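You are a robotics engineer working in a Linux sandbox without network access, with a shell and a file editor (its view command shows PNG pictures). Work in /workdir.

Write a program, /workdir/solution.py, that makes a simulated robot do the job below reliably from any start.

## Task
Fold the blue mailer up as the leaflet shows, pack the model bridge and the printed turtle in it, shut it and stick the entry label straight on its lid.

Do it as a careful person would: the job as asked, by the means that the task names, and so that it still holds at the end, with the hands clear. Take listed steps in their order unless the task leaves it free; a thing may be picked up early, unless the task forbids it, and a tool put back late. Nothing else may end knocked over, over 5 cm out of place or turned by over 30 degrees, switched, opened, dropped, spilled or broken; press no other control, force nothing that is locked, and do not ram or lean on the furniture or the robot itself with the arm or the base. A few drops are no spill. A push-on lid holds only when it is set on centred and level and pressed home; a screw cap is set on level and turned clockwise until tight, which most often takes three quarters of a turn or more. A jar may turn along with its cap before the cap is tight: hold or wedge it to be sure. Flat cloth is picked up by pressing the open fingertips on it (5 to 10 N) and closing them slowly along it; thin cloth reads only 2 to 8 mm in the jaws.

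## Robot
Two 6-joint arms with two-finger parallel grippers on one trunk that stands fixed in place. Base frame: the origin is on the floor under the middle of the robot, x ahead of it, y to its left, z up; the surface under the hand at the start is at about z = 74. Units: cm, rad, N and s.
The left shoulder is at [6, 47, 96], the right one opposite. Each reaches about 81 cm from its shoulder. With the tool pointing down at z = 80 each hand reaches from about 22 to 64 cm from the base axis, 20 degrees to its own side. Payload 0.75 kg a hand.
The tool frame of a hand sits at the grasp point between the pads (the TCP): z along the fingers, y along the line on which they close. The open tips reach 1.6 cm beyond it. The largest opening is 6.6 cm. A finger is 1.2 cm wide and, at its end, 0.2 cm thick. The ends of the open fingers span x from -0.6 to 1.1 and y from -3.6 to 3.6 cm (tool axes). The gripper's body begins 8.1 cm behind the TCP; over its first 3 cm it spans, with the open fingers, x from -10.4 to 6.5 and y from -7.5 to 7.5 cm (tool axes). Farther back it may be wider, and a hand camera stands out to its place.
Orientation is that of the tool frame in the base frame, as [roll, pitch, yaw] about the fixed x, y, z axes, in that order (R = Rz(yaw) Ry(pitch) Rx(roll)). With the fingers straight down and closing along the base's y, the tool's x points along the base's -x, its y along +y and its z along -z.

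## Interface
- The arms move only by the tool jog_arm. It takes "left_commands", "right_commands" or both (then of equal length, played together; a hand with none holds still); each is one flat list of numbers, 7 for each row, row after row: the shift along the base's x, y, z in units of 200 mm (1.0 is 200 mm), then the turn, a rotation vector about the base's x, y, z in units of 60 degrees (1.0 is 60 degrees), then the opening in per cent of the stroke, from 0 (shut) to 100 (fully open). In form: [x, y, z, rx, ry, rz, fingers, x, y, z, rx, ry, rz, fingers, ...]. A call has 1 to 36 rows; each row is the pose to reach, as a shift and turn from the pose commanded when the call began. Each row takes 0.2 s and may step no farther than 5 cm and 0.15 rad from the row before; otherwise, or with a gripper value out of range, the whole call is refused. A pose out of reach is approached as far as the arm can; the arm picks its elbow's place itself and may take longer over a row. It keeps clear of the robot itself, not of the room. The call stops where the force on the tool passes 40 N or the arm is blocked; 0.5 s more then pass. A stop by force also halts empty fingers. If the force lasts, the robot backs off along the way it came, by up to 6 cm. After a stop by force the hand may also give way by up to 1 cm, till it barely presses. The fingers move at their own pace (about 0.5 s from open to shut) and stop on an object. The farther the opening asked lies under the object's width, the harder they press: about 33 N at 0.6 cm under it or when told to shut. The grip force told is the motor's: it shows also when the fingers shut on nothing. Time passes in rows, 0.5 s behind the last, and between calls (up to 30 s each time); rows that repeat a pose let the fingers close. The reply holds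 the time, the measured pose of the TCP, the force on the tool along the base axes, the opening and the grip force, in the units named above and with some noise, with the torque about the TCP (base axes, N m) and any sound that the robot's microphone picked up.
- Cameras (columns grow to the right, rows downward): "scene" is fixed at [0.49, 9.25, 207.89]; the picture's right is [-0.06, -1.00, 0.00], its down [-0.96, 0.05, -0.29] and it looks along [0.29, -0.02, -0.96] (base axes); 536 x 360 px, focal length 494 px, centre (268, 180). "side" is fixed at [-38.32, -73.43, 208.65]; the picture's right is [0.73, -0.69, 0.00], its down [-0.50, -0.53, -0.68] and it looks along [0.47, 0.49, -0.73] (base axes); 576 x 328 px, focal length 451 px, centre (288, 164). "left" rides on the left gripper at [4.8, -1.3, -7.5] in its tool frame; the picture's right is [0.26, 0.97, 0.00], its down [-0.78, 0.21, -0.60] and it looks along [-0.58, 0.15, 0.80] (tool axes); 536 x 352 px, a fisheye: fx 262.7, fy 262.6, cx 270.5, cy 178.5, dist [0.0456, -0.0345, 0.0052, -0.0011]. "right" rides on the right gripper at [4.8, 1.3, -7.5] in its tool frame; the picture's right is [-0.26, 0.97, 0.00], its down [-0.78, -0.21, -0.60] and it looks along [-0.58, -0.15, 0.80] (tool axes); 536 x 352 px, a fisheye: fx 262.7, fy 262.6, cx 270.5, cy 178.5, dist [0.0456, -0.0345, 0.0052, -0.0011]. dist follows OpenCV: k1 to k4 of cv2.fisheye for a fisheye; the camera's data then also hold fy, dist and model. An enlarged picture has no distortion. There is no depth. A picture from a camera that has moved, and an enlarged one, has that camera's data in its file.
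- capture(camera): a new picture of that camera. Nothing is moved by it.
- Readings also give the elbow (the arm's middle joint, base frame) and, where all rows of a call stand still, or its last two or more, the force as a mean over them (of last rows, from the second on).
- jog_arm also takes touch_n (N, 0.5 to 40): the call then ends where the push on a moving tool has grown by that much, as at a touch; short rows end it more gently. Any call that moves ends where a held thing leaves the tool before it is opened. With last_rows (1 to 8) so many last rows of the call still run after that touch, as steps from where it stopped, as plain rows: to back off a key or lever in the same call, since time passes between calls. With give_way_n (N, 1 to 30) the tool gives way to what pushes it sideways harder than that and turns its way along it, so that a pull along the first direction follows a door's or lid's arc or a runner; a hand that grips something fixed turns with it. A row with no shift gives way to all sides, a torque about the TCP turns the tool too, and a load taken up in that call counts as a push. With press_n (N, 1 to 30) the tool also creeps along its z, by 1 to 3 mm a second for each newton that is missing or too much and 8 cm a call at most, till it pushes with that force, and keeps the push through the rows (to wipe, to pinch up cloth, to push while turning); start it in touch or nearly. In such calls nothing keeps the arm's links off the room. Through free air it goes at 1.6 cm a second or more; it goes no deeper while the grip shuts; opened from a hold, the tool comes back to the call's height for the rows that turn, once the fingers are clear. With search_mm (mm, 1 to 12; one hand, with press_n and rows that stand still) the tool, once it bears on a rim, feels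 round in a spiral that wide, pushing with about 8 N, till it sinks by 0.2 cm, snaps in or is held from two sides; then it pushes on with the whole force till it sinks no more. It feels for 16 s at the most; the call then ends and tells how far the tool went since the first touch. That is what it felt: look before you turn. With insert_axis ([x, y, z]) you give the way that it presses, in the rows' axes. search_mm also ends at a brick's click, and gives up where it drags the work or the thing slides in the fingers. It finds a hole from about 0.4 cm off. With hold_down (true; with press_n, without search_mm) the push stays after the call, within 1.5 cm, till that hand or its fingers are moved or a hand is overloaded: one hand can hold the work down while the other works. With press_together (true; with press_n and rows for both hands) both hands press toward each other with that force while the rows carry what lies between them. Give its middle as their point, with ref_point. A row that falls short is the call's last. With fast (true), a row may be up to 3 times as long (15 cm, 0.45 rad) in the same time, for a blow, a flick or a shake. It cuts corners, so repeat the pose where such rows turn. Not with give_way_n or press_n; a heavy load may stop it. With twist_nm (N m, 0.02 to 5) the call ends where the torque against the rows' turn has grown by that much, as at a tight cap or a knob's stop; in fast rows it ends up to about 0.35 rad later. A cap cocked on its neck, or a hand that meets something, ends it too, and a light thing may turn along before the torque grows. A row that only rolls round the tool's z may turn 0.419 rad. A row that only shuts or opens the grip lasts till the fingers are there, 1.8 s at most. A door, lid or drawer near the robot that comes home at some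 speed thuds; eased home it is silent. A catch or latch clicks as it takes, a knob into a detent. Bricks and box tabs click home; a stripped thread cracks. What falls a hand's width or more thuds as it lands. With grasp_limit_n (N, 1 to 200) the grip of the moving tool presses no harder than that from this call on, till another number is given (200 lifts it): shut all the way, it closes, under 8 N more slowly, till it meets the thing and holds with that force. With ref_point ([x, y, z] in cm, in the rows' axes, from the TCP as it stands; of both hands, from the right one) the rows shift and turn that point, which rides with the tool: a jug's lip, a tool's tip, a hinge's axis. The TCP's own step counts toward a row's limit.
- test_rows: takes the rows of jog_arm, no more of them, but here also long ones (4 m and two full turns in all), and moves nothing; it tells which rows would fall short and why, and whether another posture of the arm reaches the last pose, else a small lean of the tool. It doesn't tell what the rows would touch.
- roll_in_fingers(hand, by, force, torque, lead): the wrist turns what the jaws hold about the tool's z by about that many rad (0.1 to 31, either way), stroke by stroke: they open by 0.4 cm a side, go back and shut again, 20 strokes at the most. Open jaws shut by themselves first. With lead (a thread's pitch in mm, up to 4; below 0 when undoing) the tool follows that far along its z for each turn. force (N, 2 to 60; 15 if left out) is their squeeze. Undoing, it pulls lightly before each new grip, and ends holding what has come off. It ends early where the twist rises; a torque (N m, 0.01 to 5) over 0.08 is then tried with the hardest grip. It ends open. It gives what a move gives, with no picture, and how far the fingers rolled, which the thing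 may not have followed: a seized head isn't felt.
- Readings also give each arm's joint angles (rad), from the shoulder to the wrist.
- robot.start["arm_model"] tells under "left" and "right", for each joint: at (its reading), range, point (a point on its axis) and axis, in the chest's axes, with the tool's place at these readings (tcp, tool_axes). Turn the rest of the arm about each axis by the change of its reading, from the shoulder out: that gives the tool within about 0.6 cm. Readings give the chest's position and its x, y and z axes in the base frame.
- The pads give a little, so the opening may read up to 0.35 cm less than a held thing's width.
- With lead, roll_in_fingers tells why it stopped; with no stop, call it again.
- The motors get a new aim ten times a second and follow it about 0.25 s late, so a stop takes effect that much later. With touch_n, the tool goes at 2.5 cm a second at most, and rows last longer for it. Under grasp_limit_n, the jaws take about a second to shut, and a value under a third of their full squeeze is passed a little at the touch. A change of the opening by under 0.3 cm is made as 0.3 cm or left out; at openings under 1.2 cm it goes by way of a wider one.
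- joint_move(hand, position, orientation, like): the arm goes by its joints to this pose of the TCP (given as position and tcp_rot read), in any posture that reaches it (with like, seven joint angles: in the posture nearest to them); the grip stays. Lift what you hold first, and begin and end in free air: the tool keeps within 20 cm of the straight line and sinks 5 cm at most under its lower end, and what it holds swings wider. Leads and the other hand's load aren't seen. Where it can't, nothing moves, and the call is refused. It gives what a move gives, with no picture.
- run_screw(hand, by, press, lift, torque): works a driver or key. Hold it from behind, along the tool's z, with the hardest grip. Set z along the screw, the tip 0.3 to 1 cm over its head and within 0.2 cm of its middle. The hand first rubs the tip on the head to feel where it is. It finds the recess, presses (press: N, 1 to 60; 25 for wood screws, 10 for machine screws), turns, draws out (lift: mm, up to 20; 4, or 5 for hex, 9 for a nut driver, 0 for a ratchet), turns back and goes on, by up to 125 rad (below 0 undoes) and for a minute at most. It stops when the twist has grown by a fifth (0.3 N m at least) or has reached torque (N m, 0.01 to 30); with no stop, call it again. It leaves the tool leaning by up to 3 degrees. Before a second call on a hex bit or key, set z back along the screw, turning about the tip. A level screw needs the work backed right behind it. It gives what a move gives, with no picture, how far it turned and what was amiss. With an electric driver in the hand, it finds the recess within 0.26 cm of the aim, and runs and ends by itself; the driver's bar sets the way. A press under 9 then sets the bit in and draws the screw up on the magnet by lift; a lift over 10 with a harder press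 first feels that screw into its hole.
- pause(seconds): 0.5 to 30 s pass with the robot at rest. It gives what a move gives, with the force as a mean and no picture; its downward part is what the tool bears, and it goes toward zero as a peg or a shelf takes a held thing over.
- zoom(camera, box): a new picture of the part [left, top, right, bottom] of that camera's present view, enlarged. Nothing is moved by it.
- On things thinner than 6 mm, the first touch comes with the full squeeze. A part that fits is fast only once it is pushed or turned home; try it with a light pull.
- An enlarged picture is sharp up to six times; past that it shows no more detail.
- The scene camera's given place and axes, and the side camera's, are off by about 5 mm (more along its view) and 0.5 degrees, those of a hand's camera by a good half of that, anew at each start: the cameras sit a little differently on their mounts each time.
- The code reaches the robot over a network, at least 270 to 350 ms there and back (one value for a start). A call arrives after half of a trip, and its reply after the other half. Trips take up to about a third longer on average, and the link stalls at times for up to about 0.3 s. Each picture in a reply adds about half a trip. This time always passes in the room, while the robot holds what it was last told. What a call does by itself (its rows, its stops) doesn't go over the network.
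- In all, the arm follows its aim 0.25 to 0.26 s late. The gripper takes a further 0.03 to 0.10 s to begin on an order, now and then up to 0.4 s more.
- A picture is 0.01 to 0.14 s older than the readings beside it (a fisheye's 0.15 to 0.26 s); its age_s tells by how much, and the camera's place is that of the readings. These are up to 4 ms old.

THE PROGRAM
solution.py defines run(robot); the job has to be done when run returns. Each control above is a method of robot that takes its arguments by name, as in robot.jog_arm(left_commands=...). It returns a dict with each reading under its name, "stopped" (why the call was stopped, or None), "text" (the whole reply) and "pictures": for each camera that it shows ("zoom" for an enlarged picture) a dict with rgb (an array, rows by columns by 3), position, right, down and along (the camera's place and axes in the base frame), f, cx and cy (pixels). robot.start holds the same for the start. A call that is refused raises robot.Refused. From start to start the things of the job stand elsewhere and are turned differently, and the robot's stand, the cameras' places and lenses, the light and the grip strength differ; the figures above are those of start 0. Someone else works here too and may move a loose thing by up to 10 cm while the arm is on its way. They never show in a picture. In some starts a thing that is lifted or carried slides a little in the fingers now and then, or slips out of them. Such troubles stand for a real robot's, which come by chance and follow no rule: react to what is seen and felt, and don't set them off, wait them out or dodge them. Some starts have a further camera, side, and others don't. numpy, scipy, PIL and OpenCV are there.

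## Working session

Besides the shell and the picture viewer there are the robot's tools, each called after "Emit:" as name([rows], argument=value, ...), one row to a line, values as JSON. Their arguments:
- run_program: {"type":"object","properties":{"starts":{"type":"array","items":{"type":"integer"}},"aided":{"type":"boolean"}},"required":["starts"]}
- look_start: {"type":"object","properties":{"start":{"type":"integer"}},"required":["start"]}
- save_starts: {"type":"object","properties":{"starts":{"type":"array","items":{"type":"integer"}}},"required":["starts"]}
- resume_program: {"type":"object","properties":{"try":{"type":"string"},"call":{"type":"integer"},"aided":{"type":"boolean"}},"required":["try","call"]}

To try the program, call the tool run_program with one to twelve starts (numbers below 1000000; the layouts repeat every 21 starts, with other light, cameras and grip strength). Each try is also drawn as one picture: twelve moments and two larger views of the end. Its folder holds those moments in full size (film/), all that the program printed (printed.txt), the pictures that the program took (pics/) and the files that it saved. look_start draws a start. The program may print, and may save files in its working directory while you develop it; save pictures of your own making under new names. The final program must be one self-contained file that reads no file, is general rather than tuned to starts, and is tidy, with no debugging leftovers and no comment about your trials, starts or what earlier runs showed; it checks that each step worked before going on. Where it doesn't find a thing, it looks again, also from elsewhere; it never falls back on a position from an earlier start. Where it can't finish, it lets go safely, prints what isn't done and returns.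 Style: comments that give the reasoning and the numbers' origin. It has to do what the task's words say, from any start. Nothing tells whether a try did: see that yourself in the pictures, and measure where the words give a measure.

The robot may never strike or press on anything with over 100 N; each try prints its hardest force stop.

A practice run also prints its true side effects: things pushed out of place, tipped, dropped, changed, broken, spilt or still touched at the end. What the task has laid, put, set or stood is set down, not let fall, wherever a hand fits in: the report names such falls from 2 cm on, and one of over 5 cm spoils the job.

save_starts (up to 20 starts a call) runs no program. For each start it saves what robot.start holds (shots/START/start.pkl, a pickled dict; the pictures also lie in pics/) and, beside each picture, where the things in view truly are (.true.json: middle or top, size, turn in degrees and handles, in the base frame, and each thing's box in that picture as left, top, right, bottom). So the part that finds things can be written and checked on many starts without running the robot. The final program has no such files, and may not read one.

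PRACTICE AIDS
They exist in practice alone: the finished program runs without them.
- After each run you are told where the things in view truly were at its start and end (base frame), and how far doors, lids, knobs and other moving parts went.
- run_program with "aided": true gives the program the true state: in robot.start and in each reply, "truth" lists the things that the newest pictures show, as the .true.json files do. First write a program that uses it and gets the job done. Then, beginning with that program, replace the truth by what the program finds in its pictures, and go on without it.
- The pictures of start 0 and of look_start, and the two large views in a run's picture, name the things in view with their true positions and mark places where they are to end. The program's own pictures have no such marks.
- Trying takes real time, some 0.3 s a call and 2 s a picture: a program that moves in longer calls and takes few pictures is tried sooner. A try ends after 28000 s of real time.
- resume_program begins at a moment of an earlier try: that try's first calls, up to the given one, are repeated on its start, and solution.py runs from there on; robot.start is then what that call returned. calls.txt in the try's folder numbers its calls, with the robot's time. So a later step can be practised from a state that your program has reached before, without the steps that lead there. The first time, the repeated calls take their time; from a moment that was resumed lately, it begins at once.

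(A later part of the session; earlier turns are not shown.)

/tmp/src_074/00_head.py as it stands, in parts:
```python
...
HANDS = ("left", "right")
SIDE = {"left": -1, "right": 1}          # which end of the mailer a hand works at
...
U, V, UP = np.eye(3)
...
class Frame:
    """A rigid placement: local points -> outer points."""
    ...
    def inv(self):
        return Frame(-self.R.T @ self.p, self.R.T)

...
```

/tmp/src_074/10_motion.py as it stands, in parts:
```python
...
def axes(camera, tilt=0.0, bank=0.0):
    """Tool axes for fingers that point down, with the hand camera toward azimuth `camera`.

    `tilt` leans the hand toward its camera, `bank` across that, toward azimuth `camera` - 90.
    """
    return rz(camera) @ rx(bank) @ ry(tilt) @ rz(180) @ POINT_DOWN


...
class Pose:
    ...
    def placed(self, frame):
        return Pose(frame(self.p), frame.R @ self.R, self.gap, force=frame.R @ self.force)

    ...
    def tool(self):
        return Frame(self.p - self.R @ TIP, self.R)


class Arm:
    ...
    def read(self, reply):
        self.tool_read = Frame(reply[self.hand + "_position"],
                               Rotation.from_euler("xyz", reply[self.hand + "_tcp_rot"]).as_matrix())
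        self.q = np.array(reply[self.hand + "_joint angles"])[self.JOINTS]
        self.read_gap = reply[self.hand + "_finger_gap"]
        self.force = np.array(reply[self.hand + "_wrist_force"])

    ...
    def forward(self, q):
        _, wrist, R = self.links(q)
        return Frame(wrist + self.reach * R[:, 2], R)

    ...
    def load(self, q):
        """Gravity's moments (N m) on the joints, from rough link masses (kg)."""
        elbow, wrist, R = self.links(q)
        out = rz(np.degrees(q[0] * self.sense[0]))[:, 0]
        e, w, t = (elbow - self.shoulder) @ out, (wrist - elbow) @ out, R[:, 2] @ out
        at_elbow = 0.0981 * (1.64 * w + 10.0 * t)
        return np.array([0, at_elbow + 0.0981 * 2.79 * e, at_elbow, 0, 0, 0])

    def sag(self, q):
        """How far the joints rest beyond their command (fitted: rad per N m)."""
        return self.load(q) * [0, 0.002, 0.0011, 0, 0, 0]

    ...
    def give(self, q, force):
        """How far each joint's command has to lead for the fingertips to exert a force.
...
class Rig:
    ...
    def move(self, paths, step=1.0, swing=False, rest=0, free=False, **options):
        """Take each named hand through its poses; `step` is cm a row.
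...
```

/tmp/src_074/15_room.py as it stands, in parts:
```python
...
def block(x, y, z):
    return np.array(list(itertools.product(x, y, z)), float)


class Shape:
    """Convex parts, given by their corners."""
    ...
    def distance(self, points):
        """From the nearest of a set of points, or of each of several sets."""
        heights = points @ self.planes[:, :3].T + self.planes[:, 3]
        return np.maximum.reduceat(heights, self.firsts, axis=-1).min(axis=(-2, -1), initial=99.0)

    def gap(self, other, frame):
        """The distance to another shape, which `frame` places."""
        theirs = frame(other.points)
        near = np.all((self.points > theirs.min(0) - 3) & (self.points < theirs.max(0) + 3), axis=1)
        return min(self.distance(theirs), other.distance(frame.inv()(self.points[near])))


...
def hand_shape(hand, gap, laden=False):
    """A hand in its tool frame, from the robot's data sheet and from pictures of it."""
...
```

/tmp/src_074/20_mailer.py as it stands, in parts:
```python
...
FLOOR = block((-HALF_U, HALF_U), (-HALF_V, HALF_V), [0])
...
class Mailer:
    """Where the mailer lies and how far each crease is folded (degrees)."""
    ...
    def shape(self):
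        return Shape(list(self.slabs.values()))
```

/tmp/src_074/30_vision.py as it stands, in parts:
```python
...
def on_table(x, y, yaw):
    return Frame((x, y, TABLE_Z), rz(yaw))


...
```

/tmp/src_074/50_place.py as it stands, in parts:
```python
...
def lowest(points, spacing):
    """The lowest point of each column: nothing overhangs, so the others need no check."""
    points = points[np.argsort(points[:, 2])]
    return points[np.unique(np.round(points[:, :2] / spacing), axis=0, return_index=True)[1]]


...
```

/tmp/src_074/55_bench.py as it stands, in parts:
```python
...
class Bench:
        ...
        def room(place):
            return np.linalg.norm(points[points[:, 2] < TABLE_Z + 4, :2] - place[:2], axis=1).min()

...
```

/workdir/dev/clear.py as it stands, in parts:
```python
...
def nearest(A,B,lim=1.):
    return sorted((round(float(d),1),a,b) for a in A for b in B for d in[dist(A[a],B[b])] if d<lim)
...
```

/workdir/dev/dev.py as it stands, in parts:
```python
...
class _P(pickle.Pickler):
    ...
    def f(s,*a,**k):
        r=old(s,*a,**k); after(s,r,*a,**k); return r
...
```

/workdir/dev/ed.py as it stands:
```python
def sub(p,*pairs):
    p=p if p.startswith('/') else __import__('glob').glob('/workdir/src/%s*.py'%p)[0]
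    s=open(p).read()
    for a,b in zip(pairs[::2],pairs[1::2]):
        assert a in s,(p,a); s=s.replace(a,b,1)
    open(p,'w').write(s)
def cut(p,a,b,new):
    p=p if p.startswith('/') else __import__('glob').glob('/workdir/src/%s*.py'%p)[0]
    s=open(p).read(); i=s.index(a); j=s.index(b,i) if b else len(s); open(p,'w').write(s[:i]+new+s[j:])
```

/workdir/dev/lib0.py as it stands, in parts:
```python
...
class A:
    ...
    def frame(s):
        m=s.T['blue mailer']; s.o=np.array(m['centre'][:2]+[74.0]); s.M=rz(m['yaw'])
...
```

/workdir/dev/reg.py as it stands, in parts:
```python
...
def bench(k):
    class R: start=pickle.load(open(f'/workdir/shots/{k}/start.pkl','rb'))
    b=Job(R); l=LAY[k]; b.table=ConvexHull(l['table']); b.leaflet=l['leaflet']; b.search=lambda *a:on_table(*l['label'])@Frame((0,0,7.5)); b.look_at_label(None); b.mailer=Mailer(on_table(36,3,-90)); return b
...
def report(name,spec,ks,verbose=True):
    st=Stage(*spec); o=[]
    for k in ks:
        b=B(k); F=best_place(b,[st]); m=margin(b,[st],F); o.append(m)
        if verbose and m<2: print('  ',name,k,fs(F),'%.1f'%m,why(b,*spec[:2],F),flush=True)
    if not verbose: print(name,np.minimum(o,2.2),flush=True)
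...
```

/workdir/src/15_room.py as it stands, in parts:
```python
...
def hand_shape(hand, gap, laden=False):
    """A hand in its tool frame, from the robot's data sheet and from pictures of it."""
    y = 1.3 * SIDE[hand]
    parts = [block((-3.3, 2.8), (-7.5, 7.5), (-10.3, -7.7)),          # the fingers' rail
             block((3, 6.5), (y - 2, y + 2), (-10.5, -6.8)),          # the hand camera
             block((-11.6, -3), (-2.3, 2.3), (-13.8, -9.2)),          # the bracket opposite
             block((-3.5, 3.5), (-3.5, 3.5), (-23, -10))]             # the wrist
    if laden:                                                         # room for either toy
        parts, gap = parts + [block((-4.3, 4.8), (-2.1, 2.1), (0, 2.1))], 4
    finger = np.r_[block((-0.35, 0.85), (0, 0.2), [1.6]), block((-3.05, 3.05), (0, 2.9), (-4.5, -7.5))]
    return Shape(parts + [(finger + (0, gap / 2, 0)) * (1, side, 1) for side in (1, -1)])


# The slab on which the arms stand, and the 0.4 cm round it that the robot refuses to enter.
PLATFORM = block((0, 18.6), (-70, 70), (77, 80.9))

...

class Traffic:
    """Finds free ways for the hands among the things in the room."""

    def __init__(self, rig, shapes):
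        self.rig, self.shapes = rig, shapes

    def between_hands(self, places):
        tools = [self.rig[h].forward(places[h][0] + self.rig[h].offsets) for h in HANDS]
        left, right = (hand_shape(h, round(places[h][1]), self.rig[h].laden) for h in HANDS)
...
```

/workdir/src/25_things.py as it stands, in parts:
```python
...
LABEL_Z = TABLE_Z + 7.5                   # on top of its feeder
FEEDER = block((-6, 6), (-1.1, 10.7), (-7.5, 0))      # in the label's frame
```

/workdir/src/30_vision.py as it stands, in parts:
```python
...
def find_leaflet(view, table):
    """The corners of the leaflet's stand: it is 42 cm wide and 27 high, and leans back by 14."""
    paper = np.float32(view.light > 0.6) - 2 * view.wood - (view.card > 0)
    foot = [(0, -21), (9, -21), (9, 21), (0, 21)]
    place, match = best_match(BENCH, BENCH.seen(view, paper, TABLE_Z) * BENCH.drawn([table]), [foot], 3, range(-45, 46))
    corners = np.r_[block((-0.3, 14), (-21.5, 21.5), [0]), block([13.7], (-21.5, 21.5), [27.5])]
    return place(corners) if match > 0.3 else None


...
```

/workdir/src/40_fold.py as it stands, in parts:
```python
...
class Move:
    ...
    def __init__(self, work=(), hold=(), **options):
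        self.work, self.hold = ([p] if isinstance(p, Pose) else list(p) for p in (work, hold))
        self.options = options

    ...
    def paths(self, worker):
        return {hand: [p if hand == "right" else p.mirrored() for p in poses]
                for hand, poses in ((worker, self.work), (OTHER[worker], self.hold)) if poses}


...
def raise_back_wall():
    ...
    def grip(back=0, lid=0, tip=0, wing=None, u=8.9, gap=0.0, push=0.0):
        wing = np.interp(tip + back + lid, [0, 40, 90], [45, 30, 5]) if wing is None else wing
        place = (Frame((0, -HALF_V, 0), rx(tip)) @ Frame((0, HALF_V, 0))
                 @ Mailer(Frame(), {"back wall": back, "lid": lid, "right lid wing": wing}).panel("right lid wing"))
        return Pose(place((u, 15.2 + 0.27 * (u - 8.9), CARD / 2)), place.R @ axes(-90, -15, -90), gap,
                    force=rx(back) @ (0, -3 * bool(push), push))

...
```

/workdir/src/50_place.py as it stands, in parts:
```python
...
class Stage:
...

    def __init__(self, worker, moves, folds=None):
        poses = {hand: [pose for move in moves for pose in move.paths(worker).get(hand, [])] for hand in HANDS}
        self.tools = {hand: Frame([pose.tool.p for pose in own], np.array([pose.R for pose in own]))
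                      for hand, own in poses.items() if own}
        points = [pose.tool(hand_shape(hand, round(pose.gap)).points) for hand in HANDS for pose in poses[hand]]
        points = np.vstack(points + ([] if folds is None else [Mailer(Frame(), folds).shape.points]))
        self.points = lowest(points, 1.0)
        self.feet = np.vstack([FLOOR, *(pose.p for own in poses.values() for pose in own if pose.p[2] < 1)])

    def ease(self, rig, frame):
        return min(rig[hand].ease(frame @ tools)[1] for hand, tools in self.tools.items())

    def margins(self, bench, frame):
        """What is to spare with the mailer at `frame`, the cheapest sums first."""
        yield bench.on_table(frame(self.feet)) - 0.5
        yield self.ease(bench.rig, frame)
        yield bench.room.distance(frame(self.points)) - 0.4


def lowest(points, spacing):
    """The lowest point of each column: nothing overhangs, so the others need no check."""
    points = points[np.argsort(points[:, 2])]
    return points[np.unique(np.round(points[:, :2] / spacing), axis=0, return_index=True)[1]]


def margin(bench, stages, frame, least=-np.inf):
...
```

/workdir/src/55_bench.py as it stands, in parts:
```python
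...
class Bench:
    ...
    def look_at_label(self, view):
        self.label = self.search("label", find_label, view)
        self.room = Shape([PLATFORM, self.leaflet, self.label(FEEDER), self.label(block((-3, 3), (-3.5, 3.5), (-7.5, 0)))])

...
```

```bash
cd /workdir && cat dev/dev.py dev/e.py dev/x.py dev/dry.py dryall.sh dev/reg.py dev/rep.py dev/ed.py dev/lay.py
```

```text
import pickle, base64, zlib, time, traceback, sys
np.set_printoptions(suppress=True,precision=1,linewidth=200)
DRY=globals().get('DRY',False)
LOG=sys.stdout if DRY else open('log.txt','w',buffering=1)
TRACE=open('trace.txt','w',buffering=1)
def log(*a): print(*a,file=LOG); print(*a,file=TRACE)
def ab(n): return 'lid' if n=='lid' else ''.join(w[0] for w in n.split())
class Counter:
    def __init__(s,robot,n=0): s._r=robot; s.n=n; s.T={}; s.fresh={}; s.clock=0; s.pics=[]
    def __getattr__(s,k):
        f=getattr(s._r,k)
        if k in('start','Refused') or not callable(f): return f
        def g(**kw):
            s.n+=1; r=f(**kw); s.clock=r.get('clock',s.clock)
            if k=='jog_arm':
                s.fresh={}; t=' '.join(l for l in r['text'].split('\n') if not l.startswith(("left_", "right_", "chest", "clock", "left joints", "right joints", "stops so"))).strip()
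                if t and not DRY: log('  !!',s.n,t[:130].replace('the force on the tool passed its limit','FORCE').split('(the readings')[0])
            else:
                for t in r.get('truth',[]): s.T[t['name']]=s.fresh[t['name']]=t
            return r
        return g
class _P(pickle.Pickler):
    def persistent_id(s,o):
        if isinstance(o,Counter): return 'robot'
        if isinstance(o,type) and globals().get(o.__name__) is o and o.__module__==Counter.__module__: return o.__name__
def mark(name,robot,obj):
    with open('state_%s.pkl'%name,'wb') as f: f.write(b'%d\n'%robot.n); _P(f).dump(obj)
def restore(robot):
    import io
    f=io.BytesIO(zlib.decompress(base64.b64decode(RESUME))); robot.n=int(f.readline())
    u=pickle.Unpickler(f); u.persistent_load=lambda k: robot if k=='robot' else globals()[k]
    return u.load()
def fs(F): return '(%.1f %.1f %.0f)'%(*F.p[:2],F.yaw)
def wrapm(cls,name,after):
    old=getattr(cls,name)
    def f(s,*a,**k):
        r=old(s,*a,**k); after(s,r,*a,**k); return r
    setattr(cls,name,f)
LOOKLOG=[]
def spy(job):
    R=job.robot; G=globals(); fit=G['fit_mailer']; last={}
    def on_view(s,v,*a): v.call=R.n; v.arms={h:(s.rig[h].q.copy(),s.rig[h].read_gap) for h in HANDS}
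    wrapm(Bench,'view',on_view)
    def fit2(views,m,loose,doubts):
        t=time.process_time(); r=m if DRY else fit(views,m,loose,doubts); last.update(t=time.process_time()-t,loose=loose,doubts=doubts,ag=agreement(views[0],r))
        fr=lambda m:((*m.frame.p[:2],m.frame.yaw),m.folds)
        if not DRY:
            with open('looks.pkl','ab') as f: pickle.dump(dict(views=[(v.name,v.call,v.arms) for v in views],guess=fr(m),fit=fr(r),loose=loose,doubts=doubts,truth=dict(R.fresh),K=getattr(job,'K',None) and (job.K.p,job.K.R),cal=({h:(job.rig[h].offsets,job.rig[h].mount) for h in HANDS},job.rig.scene_mount)),f)
        return r
    G['fit_mailer']=fit2
    def on_look(s,r,expected=None,*a,**k):
        m=R.fresh.get('blue mailer'); M=s.mailer; txt=''; bad=last['ag']<.8
        if m:
            T=on_table(*m['centre'][:2],m['yaw'])
            if not hasattr(s,'K'): s.K=M.frame@T.inv()
            e=(s.K@T).inv()@M.frame; txt='e(%.1f %.1f %.0f)'%(*e.p[:2],e.yaw)+(' TILT %d'%m['tilt'] if m['tilt']>1 else ''); bad|=np.abs(e.p).max()>.35 or abs(e.yaw)>2 or m['tilt']>1
        for n in PANELS:
            t=R.fresh.get('blue mailer '+n,{}).get('now'); a=M.folds[n]; off=t is not None and abs(t-a)>12; bad|=off
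            if n in (expected or()) or off: txt+=' %s=%.0f'%(ab(n),a)+('' if t is None else '/%.0f'%t)+'*'*int(off)
        line='  %s %d %s a%.2f %s'%('L' if expected else 'l',R.n,fs(M.frame),last['ag'],txt)
        log(line) if expected or bad else print(line,file=TRACE)
    wrapm(Bench,'look',on_look)
    wrapm(Bench,'drag',lambda s,r,g: log('  drag',R.n,fs(g),'got',fs(s.mailer.frame)))
    wrapm(Bench,'slide',lambda s,r,h,g: log('  slide',R.n,fs(g),'got',fs(s.mailer.frame)))
    wrapm(Bench,'carry',lambda s,r,t,p: log('  carried',R.n,t.name,fs(s.toys[t.name]) if t.name in s.toys else 'box'))
    def on_move(s,ok,paths,**k):
        F=job.mailer.frame if job.mailer else Frame()
        print('    m',R.n,sys._getframe(2).f_code.co_name,' | '.join('%s %s e%s F%s g%.1f'%(h[0],F.inv()(s[h].target.p),F.R.T@(s[h].pose.p-s[h].target.p),np.round(F.R.T@s[h].force).astype(int),s[h].read_gap) for h in HANDS if h in paths or s[h].push.any()),file=TRACE)
    wrapm(Rig,'move',on_move)
    G['print']=lambda *a,file=None,**k: __import__('builtins').print(*a,file=file,**k) if file else log('  P',R.n,*a)

def snap(job,name,point,size,tag):
    cam=job.cameras[name]
    if name in HANDS: cam.q=job.rig[name].q
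    cam.place(); v=job.view(name,np.asarray(point,float),size); cv2.imwrite('v%s.png'%tag,np.uint8(v.rgb[...,::-1]))
def steps(robot,job,stop=99):
    t0=time.time()
    for i,(name,step) in enumerate(job.steps()):
        if RESUME and i<=int(FROM.split('_')[0]) or i>stop: continue
        try: step()
        except Exception as e:
            log('FAIL',i,name,robot.n,repr(e),' < '.join('%s:%d'%(f.name,f.lineno) for f in traceback.extract_tb(e.__traceback__)[:0:-1] if f.name not in('f','until','<lambda>'))); return False
        mark(i,robot,job); log('== %d: call %d, %.0f s sim, %.0f real'%(i,robot.n,robot.clock,time.time()-t0))
    return True
def begin(robot):
    if not RESUME and not DRY: pickle.dump(robot.start,open('start.pkl','wb'))
    robot=Counter(robot); job=restore(robot) if RESUME else Job(robot); spy(job); return robot,job
def run(robot):
    steps(*begin(robot))
def run(robot):
    robot,job=begin(robot); s=job
    old=Bench.perform; n=[0]
    def perf(self,w,moves,frame=None):
        for m in moves:
            old(self,w,[m],frame)
            if frame is not None:
                n[0]+=1; snap(s,'right',s.rig['right'].pose.p,14,'%02dr'%n[0]); t=robot.fresh.get('entry label'); log(n[0],t and {k:t[k] for k in('centre','yaw','tilt')})
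    Bench.perform=perf
    if not steps(robot,job): return
    snap(s,'scene',s.mailer.frame((0,0,6)),18,'99'); log(robot.fresh.get('entry label'),robot.fresh.get('blue mailer lid'))
    a=s.rig['right']; F=on_table(0,-5,-90); s.travel({'right':Pose((0,36,22),axes(-45)).placed(F)}); out=[]
    for az in(-90,-60,-30,0,30,60,90):
      for lean in(-10,0,12,25):
        for side in(0,25):
          for z in(-3,-1.5,0,1.5):
            rows=[];Ts=[]
            for x in np.linspace(37.5,20,36):
                T=Pose((0,x,z),rx(lean)@ry(side)@axes(az)).placed(F).tool; Ts.append((T.p,T.R))
                rows+=[float(v) for v in(*(T.p-a.command.p)/20,*to_rotvec(T.R@a.command.R.T)/np.radians(60),0)]
            out.append((az,lean,side,z,Ts,robot.test_rows(right_commands=rows)['text']))
    pickle.dump(out,open('probe.pkl','wb')); log(a.gap,out[3][-1][:600])
# dry.py START...: run solution.py with a perfect robot and perfect perception
import sys,pickle,os,numpy as np
sys.path.insert(0,'/workdir/dev')
os.makedirs('/tmp/dry',exist_ok=True); os.chdir('/tmp/dry')
LAY=pickle.load(open('/workdir/dev/lay.pkl','rb'))
import glob
SRC=''.join(open(f).read() for f in sorted(glob.glob('/workdir/src/*.py')))+open('/workdir/dev/dev.py').read()+'RESUME=None\nFROM=None\n'+open('/workdir/dev/e.py').read()
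def one(st):
    G={'__name__':'sol','DRY':True}; exec(compile(SRC,'/workdir/solution.py','exec'),G)
    S=pickle.load(open(f'/workdir/shots/{st}/start.pkl','rb')); L=LAY[st%21]; ot=G['on_table']; clock=[0]; toys={n:ot(*L[n]) for n in('bridge','turtle')}
    class R:
        start=S
        class Refused(Exception): pass
        def jog_arm(s,**k): clock[0]+=1+.2*len(k.get('left_commands') or k['right_commands'])/7; return {**S,'clock':clock[0]}
        def zoom(s,**k): clock[0]+=.5; return {'pictures':{'zoom':None}}
    def take(self,reply):
        for a in self.arms.values(): a.q=a.goal.copy(); a.read_gap=max(a.gap,3*a.laden)
        self.clicks+=1
    class V:
        def __init__(s,rig,name,p): s.name=name
    G['Rig'].take=take; G.update(View=V,find_table=lambda v:L['table'],find_leaflet=lambda v,t:L['leaflet'],find_label=lambda v:ot(*L['label'])@G['Frame']((0,0,7.5)),find_mailer=lambda v,m,t:G['Mailer'](ot(*L['blank'])),
        calibrate=lambda r,v,b:(b,0),agreement=lambda v,m:1,find_toy=lambda v,t:toys[t.name],toy_patch=lambda v,t:(toys[t.name].p[:2],20))
    exec(open('/workdir/dev/dry_more.py').read(),G)
    old=G['Bench'].carry
    def carry(s,toy,places): old(s,toy,places); toys[toy.name]=s.toys.get(toy.name) or Packed(s)
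    class Packed:
        def __init__(s,b): s.b=b
        p=property(lambda s:s.b.mailer.frame.p)
    G['Bench'].carry=carry; print('START',st); G['run'](R())
for a in sys.argv[1:]: one(int(a))
#!/bin/bash
cd /workdir; export OMP_NUM_THREADS=1
L=${@:-$(seq 0 20)}
[ -z "$SHOW" ] && echo $L | tr ' ' '\n' | xargs -P 2 -I{} sh -c 'python3 dev/dry.py {} > /tmp/dry_{}.txt 2>&1'
for s in $L; do f=/tmp/dry_$s.txt; echo "$s: d$(grep -c ' drag' $f) s$(grep -c '  slide' $f) c$(grep -c carried $f) r$(grep -c 'Once more' $f) $(tail -1 $f | cut -c1-200 | sed 's/== 12 stick the label on: /OK /') $(grep 'Once more' $f | head -1 | cut -c18-)"; done
import glob,pickle,sys,time
exec(''.join(open(f).read() for f in sorted(glob.glob('/workdir/src/*.py'))))
np.set_printoptions(suppress=True,precision=1,linewidth=200)
LAY=pickle.load(open('/workdir/dev/lay.pkl','rb'))
def W(**k):
    names={''.join(w[0] for w in n.split()):n for n in PANELS}; names['lid']='lid'
    return {names[a]:v for a,v in k.items()}
def bench(k):
    class R: start=pickle.load(open(f'/workdir/shots/{k}/start.pkl','rb'))
    b=Job(R); l=LAY[k]; b.table=ConvexHull(l['table']); b.leaflet=l['leaflet']; b.search=lambda *a:on_table(*l['label'])@Frame((0,0,7.5)); b.look_at_label(None); b.mailer=Mailer(on_table(36,3,-90)); return b
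BW=W(bw=88,lid=-52,lbe=-45,rbe=-45,fw=15); WL={**BW,**W(fw=88)}; BOX=W(bw=90,fw=90,lbe=90,rbe=90,lfe=90,rfe=90,row=90,rwt=90,riw=90,low=90,lwt=90,liw=90,lid=-55)
def stages():
    g=grip_front_wall(); S={'wing':('left',lift_wing(),{}),'back':('left',raise_back_wall(),{}),'wingR':('right',lift_wing(),{}),'backR':('right',raise_back_wall(),{})}
    for h in HANDS:
        c=h[0].upper(); S['front'+c]=(h,raise_front_wall(),BW)
        for n,f in(('be',fold_back_ear),('fe',fold_front_ear),('lift',lift_side),('raise',raise_side)): S[n+c]=(h,g+f(),WL)
        S['roll'+c]=(h,g+roll_side()+lock_side(),WL); S['w'+c]=(h,g+fold_wing(-55),BOX)
    S['tuck']=('right',g+crease_tuck(-57),BOX); S['shut']=('right',hold_rim()+shut_lid(-55),BOX)
    return S
def why(b,worker,moves,F,top=6):
    out={}
    for i,m in enumerate(moves):
        for h,ps in m.paths(worker).items():
            for j,p in enumerate(ps):
                T=p.placed(F).tool; a=b.rig[h]; q,sp=a.inverse(T); st=np.minimum(q-a.range[:,0],a.range[:,1]-q); pts=T(hand_shape(h,round(p.gap)).points)
                c={'reach':sp-.7,'j%d'%st.argmin():10*(st.min()-.06),'sing':10*(q[4]-.1)}
                for n,part in zip(('plat','leaf','feed','label'),b.room.parts): c[n]=SH(part).distance(pts)-.4
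                for n,v in c.items():
                    k=('W' if h==worker else 'H')+n
                    if v<out.get(k,(9,))[0]: out[k]=(v,i,j)
    return ' '.join('%s%.1f@%d.%d'%(k,*v) for k,v in sorted(out.items(),key=lambda kv:kv[1])[:top] if v[0]<2.2)
_S={}
def SH(p):
    k=p.tobytes()
    if k not in _S: _S[k]=Shape([p])
    return _S[k]
def fs(F): return '(%.0f %.0f %.0f)'%(*F.p[:2],F.yaw)
def report(name,spec,ks,verbose=True):
    st=Stage(*spec); o=[]
    for k in ks:
        b=B(k); F=best_place(b,[st]); m=margin(b,[st],F); o.append(m)
        if verbose and m<2: print('  ',name,k,fs(F),'%.1f'%m,why(b,*spec[:2],F),flush=True)
    if not verbose: print(name,np.minimum(o,2.2),flush=True)
B=functools.lru_cache(None)(bench)
if __name__=='__main__':
    ks=[int(a) for a in sys.argv[1:] if a.isdigit()] or range(21); ns=[a for a in sys.argv[1:] if not a.isdigit()]
    for n,spec in stages().items():
        if not ns or n in ns: report(n,spec,ks)
import sys,pickle,glob,json,os,numpy as np,time
from PIL import Image
exec(''.join(open(f).read() for f in sorted(glob.glob('/workdir/src/*.py'))))
np.set_printoptions(suppress=True,precision=2,linewidth=200)
def ab(n): return 'lid' if n=='lid' else ''.join(w[0] for w in n.split())
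class Run:
    def __init__(s,name):
        s.d=sorted(glob.glob('/workdir/runs/%s'%name))[-1]; st=int(s.d.split('start')[1]); s.looks=[]
        class R: start=pickle.load(open(s.d+'/start.pkl' if os.path.exists(s.d+'/start.pkl') else f'/workdir/shots/{st}/start.pkl','rb'))
        s.rig=Rig(R); z=[int(l.split()[0]) for l in open(s.d+'/calls.txt') if 'zoom' in l]
        s.files=dict(zip(z[::-1],sorted(glob.glob(s.d+'/pics/*zoom.png'),key=lambda f:-int(f.split('/')[-1].split('_')[0]))))
        with open(s.d+'/looks.pkl','rb') as f:
            while 1:
                try: s.looks.append(pickle.load(f))
                except EOFError: break
    def pic(s,call):
        f=s.files[call]; p=json.load(open(f[:-3]+'json')); p['rgb']=np.array(Image.open(f).convert('RGB')); return p
    def at(s,call): return min(s.looks,key=lambda l:abs(l['views'][-1][1]-call))
    def views(s,l):
        for h in HANDS: s.rig[h].offsets,s.rig[h].mount=l['cal'][0][h]
        s.rig.scene_mount=l['cal'][1]; out=[]
        for name,call,arms in l['views']:
            for h in HANDS: s.rig[h].q,s.rig[h].read_gap=arms[h]
            out.append(View(s.rig,name,s.pic(call)))
        return out
def M(t): return Mailer(on_table(*t[0]),t[1])
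def overlay(v,m):
    im=np.uint8(v.rgb).copy(); im[v.card==0]=im[v.card==0]*.6+np.array([40,0,40])
    if m is not None:
        r=v.render(m); im[cv2.morphologyEx(r,cv2.MORPH_GRADIENT,np.ones((2,2)))>0]=(255,255,0)
    return im
def show(ims,cols=3,h=360,out='/tmp/a.png'):
    ims=[cv2.resize(i,(i.shape[1]*h//i.shape[0],h),interpolation=cv2.INTER_AREA) for i in ims]
    rows=[np.hstack(ims[i:i+cols]) for i in range(0,len(ims),cols)]; w=max(r.shape[1] for r in rows)
    Image.fromarray(np.vstack([np.pad(r,((0,0),(0,w-r.shape[1]),(0,0))) for r in rows])).save(out)
def tr(l): return {n:l['truth']['blue mailer '+n]['now'] for n in PANELS if 'blue mailer '+n in l['truth']}
if __name__=='__main__':
    ims=[]
    for a in sys.argv[1:]:
        n,cs=a.split(':'); r=Run(n)
        for c in cs.split(','):
            l=r.at(int(c)); vs=r.views(l); print([(v[0],v[1]) for v in l['views']],' '.join('%s=%.0f/%s'%(ab(k),v,'%.0f'%tr(l)[k] if k in tr(l) else '') for k,v in l['fit'][1].items() if abs(v)>3))
            ims+=[overlay(v,M(l['fit'])) for v in vs]+[np.zeros((360,2,3),np.uint8)]*(3-len(vs))
    show(ims)
def sub(p,*pairs):
    p=p if p.startswith('/') else __import__('glob').glob('/workdir/src/%s*.py'%p)[0]
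    s=open(p).read()
    for a,b in zip(pairs[::2],pairs[1::2]):
        assert a in s,(p,a); s=s.replace(a,b,1)
    open(p,'w').write(s)
def cut(p,a,b,new):
    p=p if p.startswith('/') else __import__('glob').glob('/workdir/src/%s*.py'%p)[0]
    s=open(p).read(); i=s.index(a); j=s.index(b,i) if b else len(s); open(p,'w').write(s[:i]+new+s[j:])
import sys; sys.path.insert(0,'/workdir/dev')
from des import *
import util
from PIL import Image
ims=[]
for st in range(20):
    S=pickle.load(open(f'/workdir/shots/{st}/start.pkl','rb')); c=S['pictures']['scene']
    k=3.2; xs=np.arange(88,10,-1/k); ys=np.arange(55,-55,-1/k); X,Y=np.meshgrid(xs,ys,indexing='ij')
    d=np.stack([X,Y,0*X+74],-1)-c['position']; z=d@c['along']
    im=cv2.remap(c['rgb'],(c['cx']+c['f']*(d@c['right'])/z).astype('f'),(c['cy']+c['f']*(d@c['down'])/z).astype('f'),cv2.INTER_LINEAR)
    M=Mailer(F0)
    for n in PANELS:
        P=M.corners(n); cv2.polylines(im,[np.c_[(55-P[:,1])*k,(88-P[:,0])*k].astype(np.int32)],True,(255,0,255),1)
    cv2.putText(im,str(st),(3,20),0,.7,(255,255,0),2); ims.append(im)
Image.fromarray(np.vstack([np.hstack(ims[i:i+5]) for i in range(0,20,5)])).save('/tmp/a.png')
```

```bash
cd /workdir && cp -r src /tmp/src_ctx9 && cat > /tmp/e1.py <<'EOF'
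exec(open('/workdir/dev/ed.py').read())
cut('15','    y = 1.3 * SIDE[hand]','    if laden','''    y = 1.0 * SIDE[hand]
    parts = [block((-2.1, 1.7), (-7.5, 7.5), (-10.3, -7.1)),          # the fingers' rail
             block((3, 6.2), (y - 1.5, y + 1.5), (-10.5, -6.9)),      # the hand camera
             block((-11.1, -3), (-1.9, 1.9), (-13.1, -9.2)),          # the bracket opposite
             block((-3.5, 3.5), (-3.5, 3.5), (-23, -10))]             # the wrist
''')
sub('15','block((-3.05, 3.05), (0, 2.9), (-4.5, -7.5))','block((-2.7, 2.7), (0, 2.6), (-4.5, -7.5))',
'''# The slab on which the arms stand, and the 0.4 cm round it that the robot refuses to enter.
PLATFORM = block((0, 18.6), (-70, 70), (77, 80.9))''','''# The slab on which the arms stand, as test_rows traces it; flat card passes under it.
PLATFORM = block((0, 17.7), (-70, 70), (77, 83.3))
PLATFORM_SHAPE = Shape([PLATFORM])''')
cut('50','    def __init__(self, worker, moves','def lowest','''    def __init__(self, worker, moves, folds=None):
        poses = {hand: [pose for move in moves for pose in move.paths(worker).get(hand, [])] for hand in HANDS}
        self.tools = {hand: Frame([pose.tool.p for pose in own], np.array([pose.R for pose in own]))
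                      for hand, own in poses.items() if own}
        bulk = {pose: pose.tool(hand_shape(hand, round(pose.gap)).points) for hand in HANDS for pose in poses[hand]}
        card = [] if folds is None else [Mailer(Frame(), folds).shape.points]
        self.points = lowest(np.vstack([*bulk.values(), *card]), 1.0)
        self.feet = np.vstack([FLOOR, *(pose.p for pose in bulk if pose.p[2] < 1)])
        # A pose's command lies about 1 mm a newton beyond it.
        lows = {pose: np.min(np.maximum((bulk[pose] + 0.1 * pose.force) @ V, (bulk[pose] + 0.1 * pose.force) @ UP - 21)) for pose in bulk}
        self.nearest = {hand: min(poses[hand], key=lows.get) for hand in self.tools}

    def ease(self, rig, frame):
        return min(rig[hand].ease(frame @ tools)[1] for hand, tools in self.tools.items())

    def margins(self, bench, frame):
        """What is to spare with the mailer at `frame`, the cheapest sums first."""
        yield bench.on_table(frame(self.feet)) - 0.5
        yield self.ease(bench.rig, frame)
        yield bench.room.distance(frame(self.points)) - 0.4
        for hand, pose in self.nearest.items():
            yield leeway(bench.rig[hand], pose.placed(frame))


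''')
sub('15','''class Traffic:''','''def leeway(arm, pose):
    """How far the command for a pose is from the platform: the robot goes by that, not by where the hand is."""
    q = arm.ease(pose.tool)[0]
    command = arm.forward(q - arm.sag(q) + arm.give(q, pose.force))
    return PLATFORM_SHAPE.distance(command(hand_shape(arm.hand, round(pose.gap)).points))


class Traffic:''')
sub('/workdir/dev/reg.py',"                for n,part in zip(","                c['cmd']=leeway(a,p.placed(F))\n                for n,part in zip(")
EOF
python3 /tmp/e1.py; export OMP_NUM_THREADS=1; (time python3 dev/reg.py 5 3 9 > /tmp/r1.txt) 2>&1 | grep real & python3 dev/reg.py 0 7 6 > /tmp/r2.txt; wait; cat /tmp/r1.txt /tmp/r2.txt; python3 -c "
import pickle,numpy as np
np.set_printoptions(suppress=True,precision=0)
L=pickle.load(open('dev/lay.pkl','rb'))
for k in range(21):
    l=L[k]; f=l['leaflet'][:2]; t=l['table']; print(k,'leaf',f[0,:2],f[1,:2],'lab',np.array(l['label']),'blank',np.array(l['blank']),'tab',t.min(0),t.max(0))
"
```

```text
real	0m14.913s
   back 5 (32 6 -80) -0.3 Wleaf-0.4@1.0 Hcmd0.4@3.0 Hplat0.5@1.0 Hj11.9@6.0
   back 3 (32 0 -80) 0.2 Hcmd0.4@3.0 Hplat0.5@1.0 Wleaf1.2@1.4
   back 9 (36 6 -90) -0.4 Wleaf0.4@1.4 Hj10.7@6.0 Wj11.2@2.0 Hreach1.8@5.1
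   backR 5 (42 -6 -100) -0.7 Wfeed-1.6@7.10 Wlabel-1.6@8.6 Hj1-0.0@6.0 Hfeed0.1@6.0 Hreach0.2@5.1 Wj11.0@2.0
   backR 3 (32 2 -90) -0.2 Wfeed0.2@0.0 Wleaf0.3@1.0 Hcmd0.6@3.0 Hplat0.7@1.0 Wlabel0.9@7.4 Wj11.4@2.0
   backR 9 (32 -6 -85) 0.5 Wleaf0.5@1.0 Hcmd0.6@3.0 Hplat0.7@1.0 Hj11.2@6.0 Wj11.6@2.0 Wfeed1.7@0.0
   frontL 5 (37 6 -135) 1.0 Wplat1.0@0.0 Hsing1.0@1.0 Hplat1.4@4.0 Wj51.5@1.0 Wcmd1.5@0.0 Hcmd2.2@4.0
   beL 5 (34 8 -95) 0.9 Wsing0.9@5.2 Wleaf1.5@3.0 Hsing1.8@1.0
   rollL 5 (37 8 -100) 0.5 Hj10.5@8.1 Hcmd1.3@8.2 Hsing1.5@1.0 Hplat1.6@7.0
   frontR 5 (37 2 -120) 0.4 Wj10.6@1.0 Wplat1.1@1.0 Wcmd1.7@1.0
   frontR 3 (42 3 -85) 2.0 Wj12.1@2.13
   beR 5 (33 -10 -85) 0.3 Wsing0.4@5.2 Wfeed1.0@4.0 Hplat1.4@1.0 Hsing1.7@1.0 Hcmd1.8@2.0
   raiseR 3 (35 14 -95) 1.9 Wsing1.9@4.0
   rollR 5 (40 9 -110) 0.5 Hcmd0.5@8.2 Wj11.1@5.9 Hplat1.4@8.1 Hj31.5@8.1 Wfeed1.6@10.0 Wreach1.8@10.1
   rollR 3 (42 6 -110) 1.5 Wlabel1.5@4.0 Wj11.7@5.9 Wsing1.8@4.0 Hj32.0@8.1 Hcmd2.2@8.2
   tuck 5 (29 -12 -110) 0.9 Wfeed1.5@4.0 Hplat1.5@1.0 Hcmd1.8@2.0 Wj31.9@5.7
   tuck 3 (35 10 -100) 1.2 Wj11.2@4.0 Wj31.3@5.7 Wfeed1.5@3.0
   shut 5 (32 6 -100) 1.6 Wplat1.2@6.1 Wreach1.6@3.0
   back 7 (34 6 -75) 1.8 Hj11.9@6.0
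   back 6 (34 6 -75) 1.6 Hj11.9@6.0
   backR 0 (32 15 -100) 0.2 Wfeed0.2@0.0 Wlabel0.3@0.0 Wj10.4@1.4 Hcmd0.4@3.0 Hplat0.5@1.0 Wj30.9@8.6
   backR 7 (33 12 -100) 0.8 Wleaf0.8@1.0 Wj10.9@1.4 Hcmd1.3@3.0 Hplat1.4@1.0 Wj31.6@8.6
   backR 6 (34 6 -105) 0.7 Wleaf0.7@1.1 Wfeed0.8@0.0 Wj30.8@8.6 Wcmd2.2@8.6
   rollL 7 (40 6 -90) 1.7 Hj11.7@8.1
   frontR 0 (41 3 -100) 2.0 Wj12.0@2.0
   beR 0 (32 14 -90) 1.2 Wlabel1.2@3.0 Hplat1.3@1.0 Wfeed1.5@3.0 Wj11.5@4.9 Hcmd1.7@2.0
   raiseR 7 (43 6 -75) 1.6 Wleaf1.6@4.0 Wreach2.0@4.11
   rollR 6 (40 3 -90) 1.6 Wfeed1.6@4.0 Hcmd2.2@8.2
   wR 7 (38 2 -90) 1.3 Wleaf1.0@3.0 Wj11.3@4.0 Wfeed1.4@5.4
   tuck 7 (37 3 -95) 1.0 Wfeed1.0@3.0 Wj11.0@4.0
   tuck 6 (32 6 -95) 1.9 Hplat1.9@1.0 Wj12.0@4.0
0 leaf [ 65. -23.] [64. 19.] lab [  49.  -19. -116.] blank [  30.    4. -100.] tab [ 17. -69.] [92. 73.]
1 leaf [67. -7.] [65. 35.] lab [  50.  -12. -110.] blank [44.  3. 15.] tab [ 17. -49.] [100.  58.]
2 leaf [ 75. -25.] [81. 17.] lab [ 46. -38. -69.] blank [ 40. -11. -96.] tab [ 18. -75.] [92. 67.]
3 leaf [ 62. -29.] [56. 14.] lab [  37.  -26. -115.] blank [  36.    8. -142.] tab [ 19. -68.] [90. 74.]
4 leaf [ 74. -22.] [76. 20.] lab [  47.  -31. -101.] blank [45.  4. 81.] tab [ 24. -68.] [97. 75.]
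5 leaf [ 61. -13.] [55. 30.] lab [ 43. -13. -79.] blank [ 38.  15. 102.] tab [ 17. -59.] [87. 75.]
6 leaf [ 57. -16.] [65. 26.] lab [ 39. -33. -86.] blank [ 25.   1. -90.] tab [ 11. -75.] [92. 67.]
7 leaf [ 55. -26.] [63. 16.] lab [ 31. -26. -70.] blank [  27.    2. -100.] tab [ 17. -70.] [88. 74.]
8 leaf [ 63. -26.] [71. 16.] lab [ 49. -34. -99.] blank [  41.   -4. -110.] tab [ 20. -72.] [95. 61.]
9 leaf [ 63. -28.] [54. 14.] lab [  45.  -37. -105.] blank [  30.  -18. -100.] tab [ 17. -75.] [84. 61.]
10 leaf [ 66. -25.] [70. 18.] lab [ 47. -26. -79.] blank [  36.    2. -108.] tab [ 19. -71.] [93. 70.]
11 leaf [ 73. -15.] [77. 28.] lab [  48.  -20. -125.] blank [42.  8. 46.] tab [ 20. -70.] [100.  75.]
12 leaf [ 78. -18.] [74. 25.] lab [ 61. -21. -99.] blank [  39.    7. -106.] tab [ 27. -64.] [100.  75.]
13 leaf [ 59. -20.] [68. 22.] lab [  48.  -36. -108.] blank [ 30.  -9. -75.] tab [ 17. -75.] [93. 60.]
14 leaf [ 70. -19.] [64. 23.] lab [  36.  -26. -111.] blank [  38.   12. -172.] tab [ 15. -66.] [94. 75.]
15 leaf [ 63. -10.] [65. 33.] lab [  46.  -19. -125.] blank [ 31.   3. -90.] tab [ 19. -67.] [93. 75.]
16 leaf [ 78. -17.] [79. 26.] lab [  45.  -29. -119.] blank [ 33.  -5. -92.] tab [ 22. -75.] [96. 66.]
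17 leaf [ 72. -23.] [72. 20.] lab [ 54. -21. -79.] blank [ 39.   3. -65.] tab [ 23. -66.] [100.  75.]
18 leaf [69. -8.] [63. 35.] lab [ 46. -23. -66.] blank [  40.   18. -107.] tab [ 19. -59.] [94. 75.]
19 leaf [74. -9.] [63. 33.] lab [  51.  -24. -113.] blank [ 37.   5. -91.] tab [ 23. -63.] [100.  75.]
20 leaf [ 65. -20.] [64. 23.] lab [ 48. -34. -55.] blank [ 33.  -7. -93.] tab [ 19. -74.] [89. 65.]
```

```bash
cd /workdir && cat > /tmp/e1.py <<'EOF'
exec(open('/workdir/dev/ed.py').read())
sub('30','block((-0.3, 14), (-21.5, 21.5), [0])','block((-0.3, 14), (-21.5, 21.5), (-9, 0))')
sub('25','FEEDER = block((-6, 6), (-1.1, 10.7), (-7.5, 0))      # in the label\'s frame','FEEDER = block((-6, 6), (-1.1, 10.7), (-15, 0))       # in the label\'s frame')
sub('55','block((-3, 3), (-3.5, 3.5), (-7.5, 0))','block((-3, 3), (-3.5, 3.5), (-6, 0))')
EOF
python3 /tmp/e1.py; cat >> dev/reg.py <<'EOF'
def variant(fn,*pairs):
    import inspect
    s=''.join(open(f).read() for f in sorted(glob.glob('/workdir/src/4*.py'))); i=s.index('def %s('%fn); s=s[i:s.index('\n\n\n',i)]
    for a,b in zip(pairs[::2],pairs[1::2]):
        assert a in s,a; s=s.replace(a,b)
    G=dict(globals()); exec(s,G); return G[fn]
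def selfgap(moves,worker='right'):
    last={}; out=(9,); low=(9,)
    for i,m in enumerate(moves):
        P=m.paths(worker); n=max(map(len,P.values()))
        for j in range(n):
            for h,ps in P.items(): last[h]=ps[min(j*len(ps)//n,len(ps)-1)]
            if len(last)==2:
                l,r=(last[h] for h in HANDS); out=min(out,(hand_shape('left',round(l.gap)).gap(hand_shape('right',round(r.gap)),l.tool.inv()@r.tool),i,j))
            for h,p in last.items(): low=min(low,(min(p.tool(q)[:,2].min() for q in hand_shape(h,round(p.gap)).parts[:4]),i,j))
    return 'hh%.1f@%d.%d tab%.1f@%d.%d'%(*(out+(0,0))[:3],*(low+(0,0))[:3])
EOF
cat > /tmp/t.py <<'EOF'
import sys; sys.argv=sys.argv[:1]; __name__='x'
exec(open('/workdir/dev/reg.py').read())
for t in(-15,-8,0,8):
    f=variant('raise_back_wall','axes(-90, -15, -90)','axes(-90, %d, -90)'%t,'0.27 *','%.2f *'%(-np.tan(np.radians(t))))
    print(t,selfgap(f()))
    for h in HANDS: report(h,(h,f(),{}),[5,3,9])
EOF
OMP_NUM_THREADS=1 python3 /tmp/t.py
```

```text
-15 hh1.8@8.6 tab1.2@2.0
   left 5 (32 4 -75) 0.3 Hcmd0.4@3.0 Hplat0.5@1.0 Wleaf1.2@1.0 Wcmd1.3@8.6 Wplat1.7@8.6 Wj51.9@7.4
   left 3 (32 0 -80) 0.2 Hcmd0.4@3.0 Hplat0.5@1.0 Wleaf1.2@1.4
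   left 9 (36 6 -90) -0.4 Wleaf0.4@1.4 Hj10.7@6.0 Wj11.2@2.0 Hreach1.8@5.1
   right 5 (36 27 -120) -0.8 Wcmd-1.1@8.5 Wfeed-0.8@1.0 Wj1-0.5@1.4 Wj5-0.1@7.2 Wsing0.0@5.0 Wplat0.9@8.6
   right 3 (32 2 -90) -0.2 Wfeed0.2@0.0 Wleaf0.3@1.0 Hcmd0.6@3.0 Hplat0.7@1.0 Wlabel0.9@7.4 Wj11.4@2.0
   right 9 (32 -6 -85) 0.5 Wleaf0.5@1.0 Hcmd0.6@3.0 Hplat0.7@1.0 Hj11.2@6.0 Wj11.6@2.0 Wfeed1.7@0.0
-8 hh1.9@8.6 tab1.5@2.0
   left 5 (32 6 -80) 0.5 Hcmd0.4@3.0 Hplat0.5@1.0 Wcmd0.9@8.6 Wplat1.0@8.6 Wleaf1.5@1.0 Wj51.6@7.4
   left 3 (32 0 -85) 0.4 Hcmd0.4@3.0 Hplat0.5@1.0 Wleaf1.0@1.4 Wcmd2.0@8.6
   left 9 (32 -3 -80) 0.4 Hcmd0.4@3.0 Hplat0.5@1.0 Wcmd0.6@8.6 Wleaf0.7@1.4 Wplat1.0@8.6 Wj31.4@8.6
   right 5 (31 22 -100) -1.4 Wj1-1.4@1.4 Wj3-1.3@8.4 Wfeed-1.3@1.0 Wcmd-0.6@8.6 Hcmd-0.5@3.0 Hplat-0.4@1.0
   right 3 (32 3 -85) 0.1 Wlabel0.1@8.6 Wleaf0.5@1.0 Wfeed0.5@8.6 Hcmd0.6@3.0 Hplat0.7@1.0 Wj11.2@2.0
   right 9 (32 -6 -80) 0.9 Hcmd0.7@3.0 Hplat0.8@1.0 Hj10.9@6.0 Wleaf0.9@1.0 Wfeed0.9@12.0 Wlabel1.7@12.0
0 hh1.4@10.0 tab1.8@8.6
   left 5 (32 8 -85) 0.6 Hcmd0.5@3.0 Hplat0.5@1.0 Wcmd0.6@8.6 Wplat0.9@8.6 Hj11.0@6.0 Wj51.3@7.4
   left 3 (32 0 -85) 0.4 Hcmd0.4@3.0 Wcmd0.4@8.6 Hplat0.5@1.0 Wplat0.9@8.6 Wj51.8@7.4
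   left 9 (32 -14 -90) 0.6 Wleaf0.6@1.0 Hcmd0.6@3.0 Wj10.6@1.4 Hplat0.7@1.0 Wj32.0@8.6
   right 5 (30 21 -95) -1.3 Wcmd-2.1@8.6 Hcmd-1.4@3.0 Wj3-1.3@8.5 Wfeed-1.3@1.0 Hplat-1.3@1.0 Wplat-1.1@8.6
   right 3 (31 12 -90) -0.2 Hcmd-0.3@3.0 Hplat-0.2@1.0 Wlabel-0.1@7.4 Wj11.4@1.4 Wcmd1.5@8.5 Wfeed1.5@7.4
   right 9 (32 -4 -85) 0.2 Hcmd0.6@3.0 Hplat0.7@1.0 Wlabel0.8@7.4 Wfeed1.6@0.0 Hj11.8@6.0
8 hh1.2@10.0 tab0.7@8.6
   left 5 (33 8 -85) 0.1 Wcmd0.3@8.5 Wplat0.6@8.6 Hj10.9@6.0 Wj50.9@7.4 Hcmd1.4@3.0 Hplat1.4@1.0
   left 3 (32 -3 -90) 0.5 Hcmd0.6@3.0 Hplat0.7@1.0 Wcmd1.4@8.5 Wleaf2.1@2.0 Wj52.1@7.4 Wplat2.2@8.6
   left 9 (32 -9 -90) 0.8 Hcmd0.6@3.0 Hplat0.7@1.0 Wcmd1.1@8.5 Wj31.3@8.5 Wleaf1.8@2.0 Wplat2.2@8.6
   right 5 (31 21 -90) -1.1 Wj1-1.1@1.4 Wcmd-0.8@8.5 Wj3-0.6@9.1 Hcmd-0.3@3.0 Hplat-0.2@1.0 Wfeed-0.2@1.0
   right 3 (31 12 -90) -0.2 Hcmd-0.3@3.0 Hplat-0.2@1.0 Wcmd-0.1@8.5 Wlabel0.1@7.4 Wj30.6@8.5 Wplat1.2@8.6
   right 9 (32 -4 -85) 0.3 Hcmd0.6@3.0 Hplat0.7@1.0 Wlabel0.8@7.4 Wfeed1.0@0.0 Hj11.8@6.0
```

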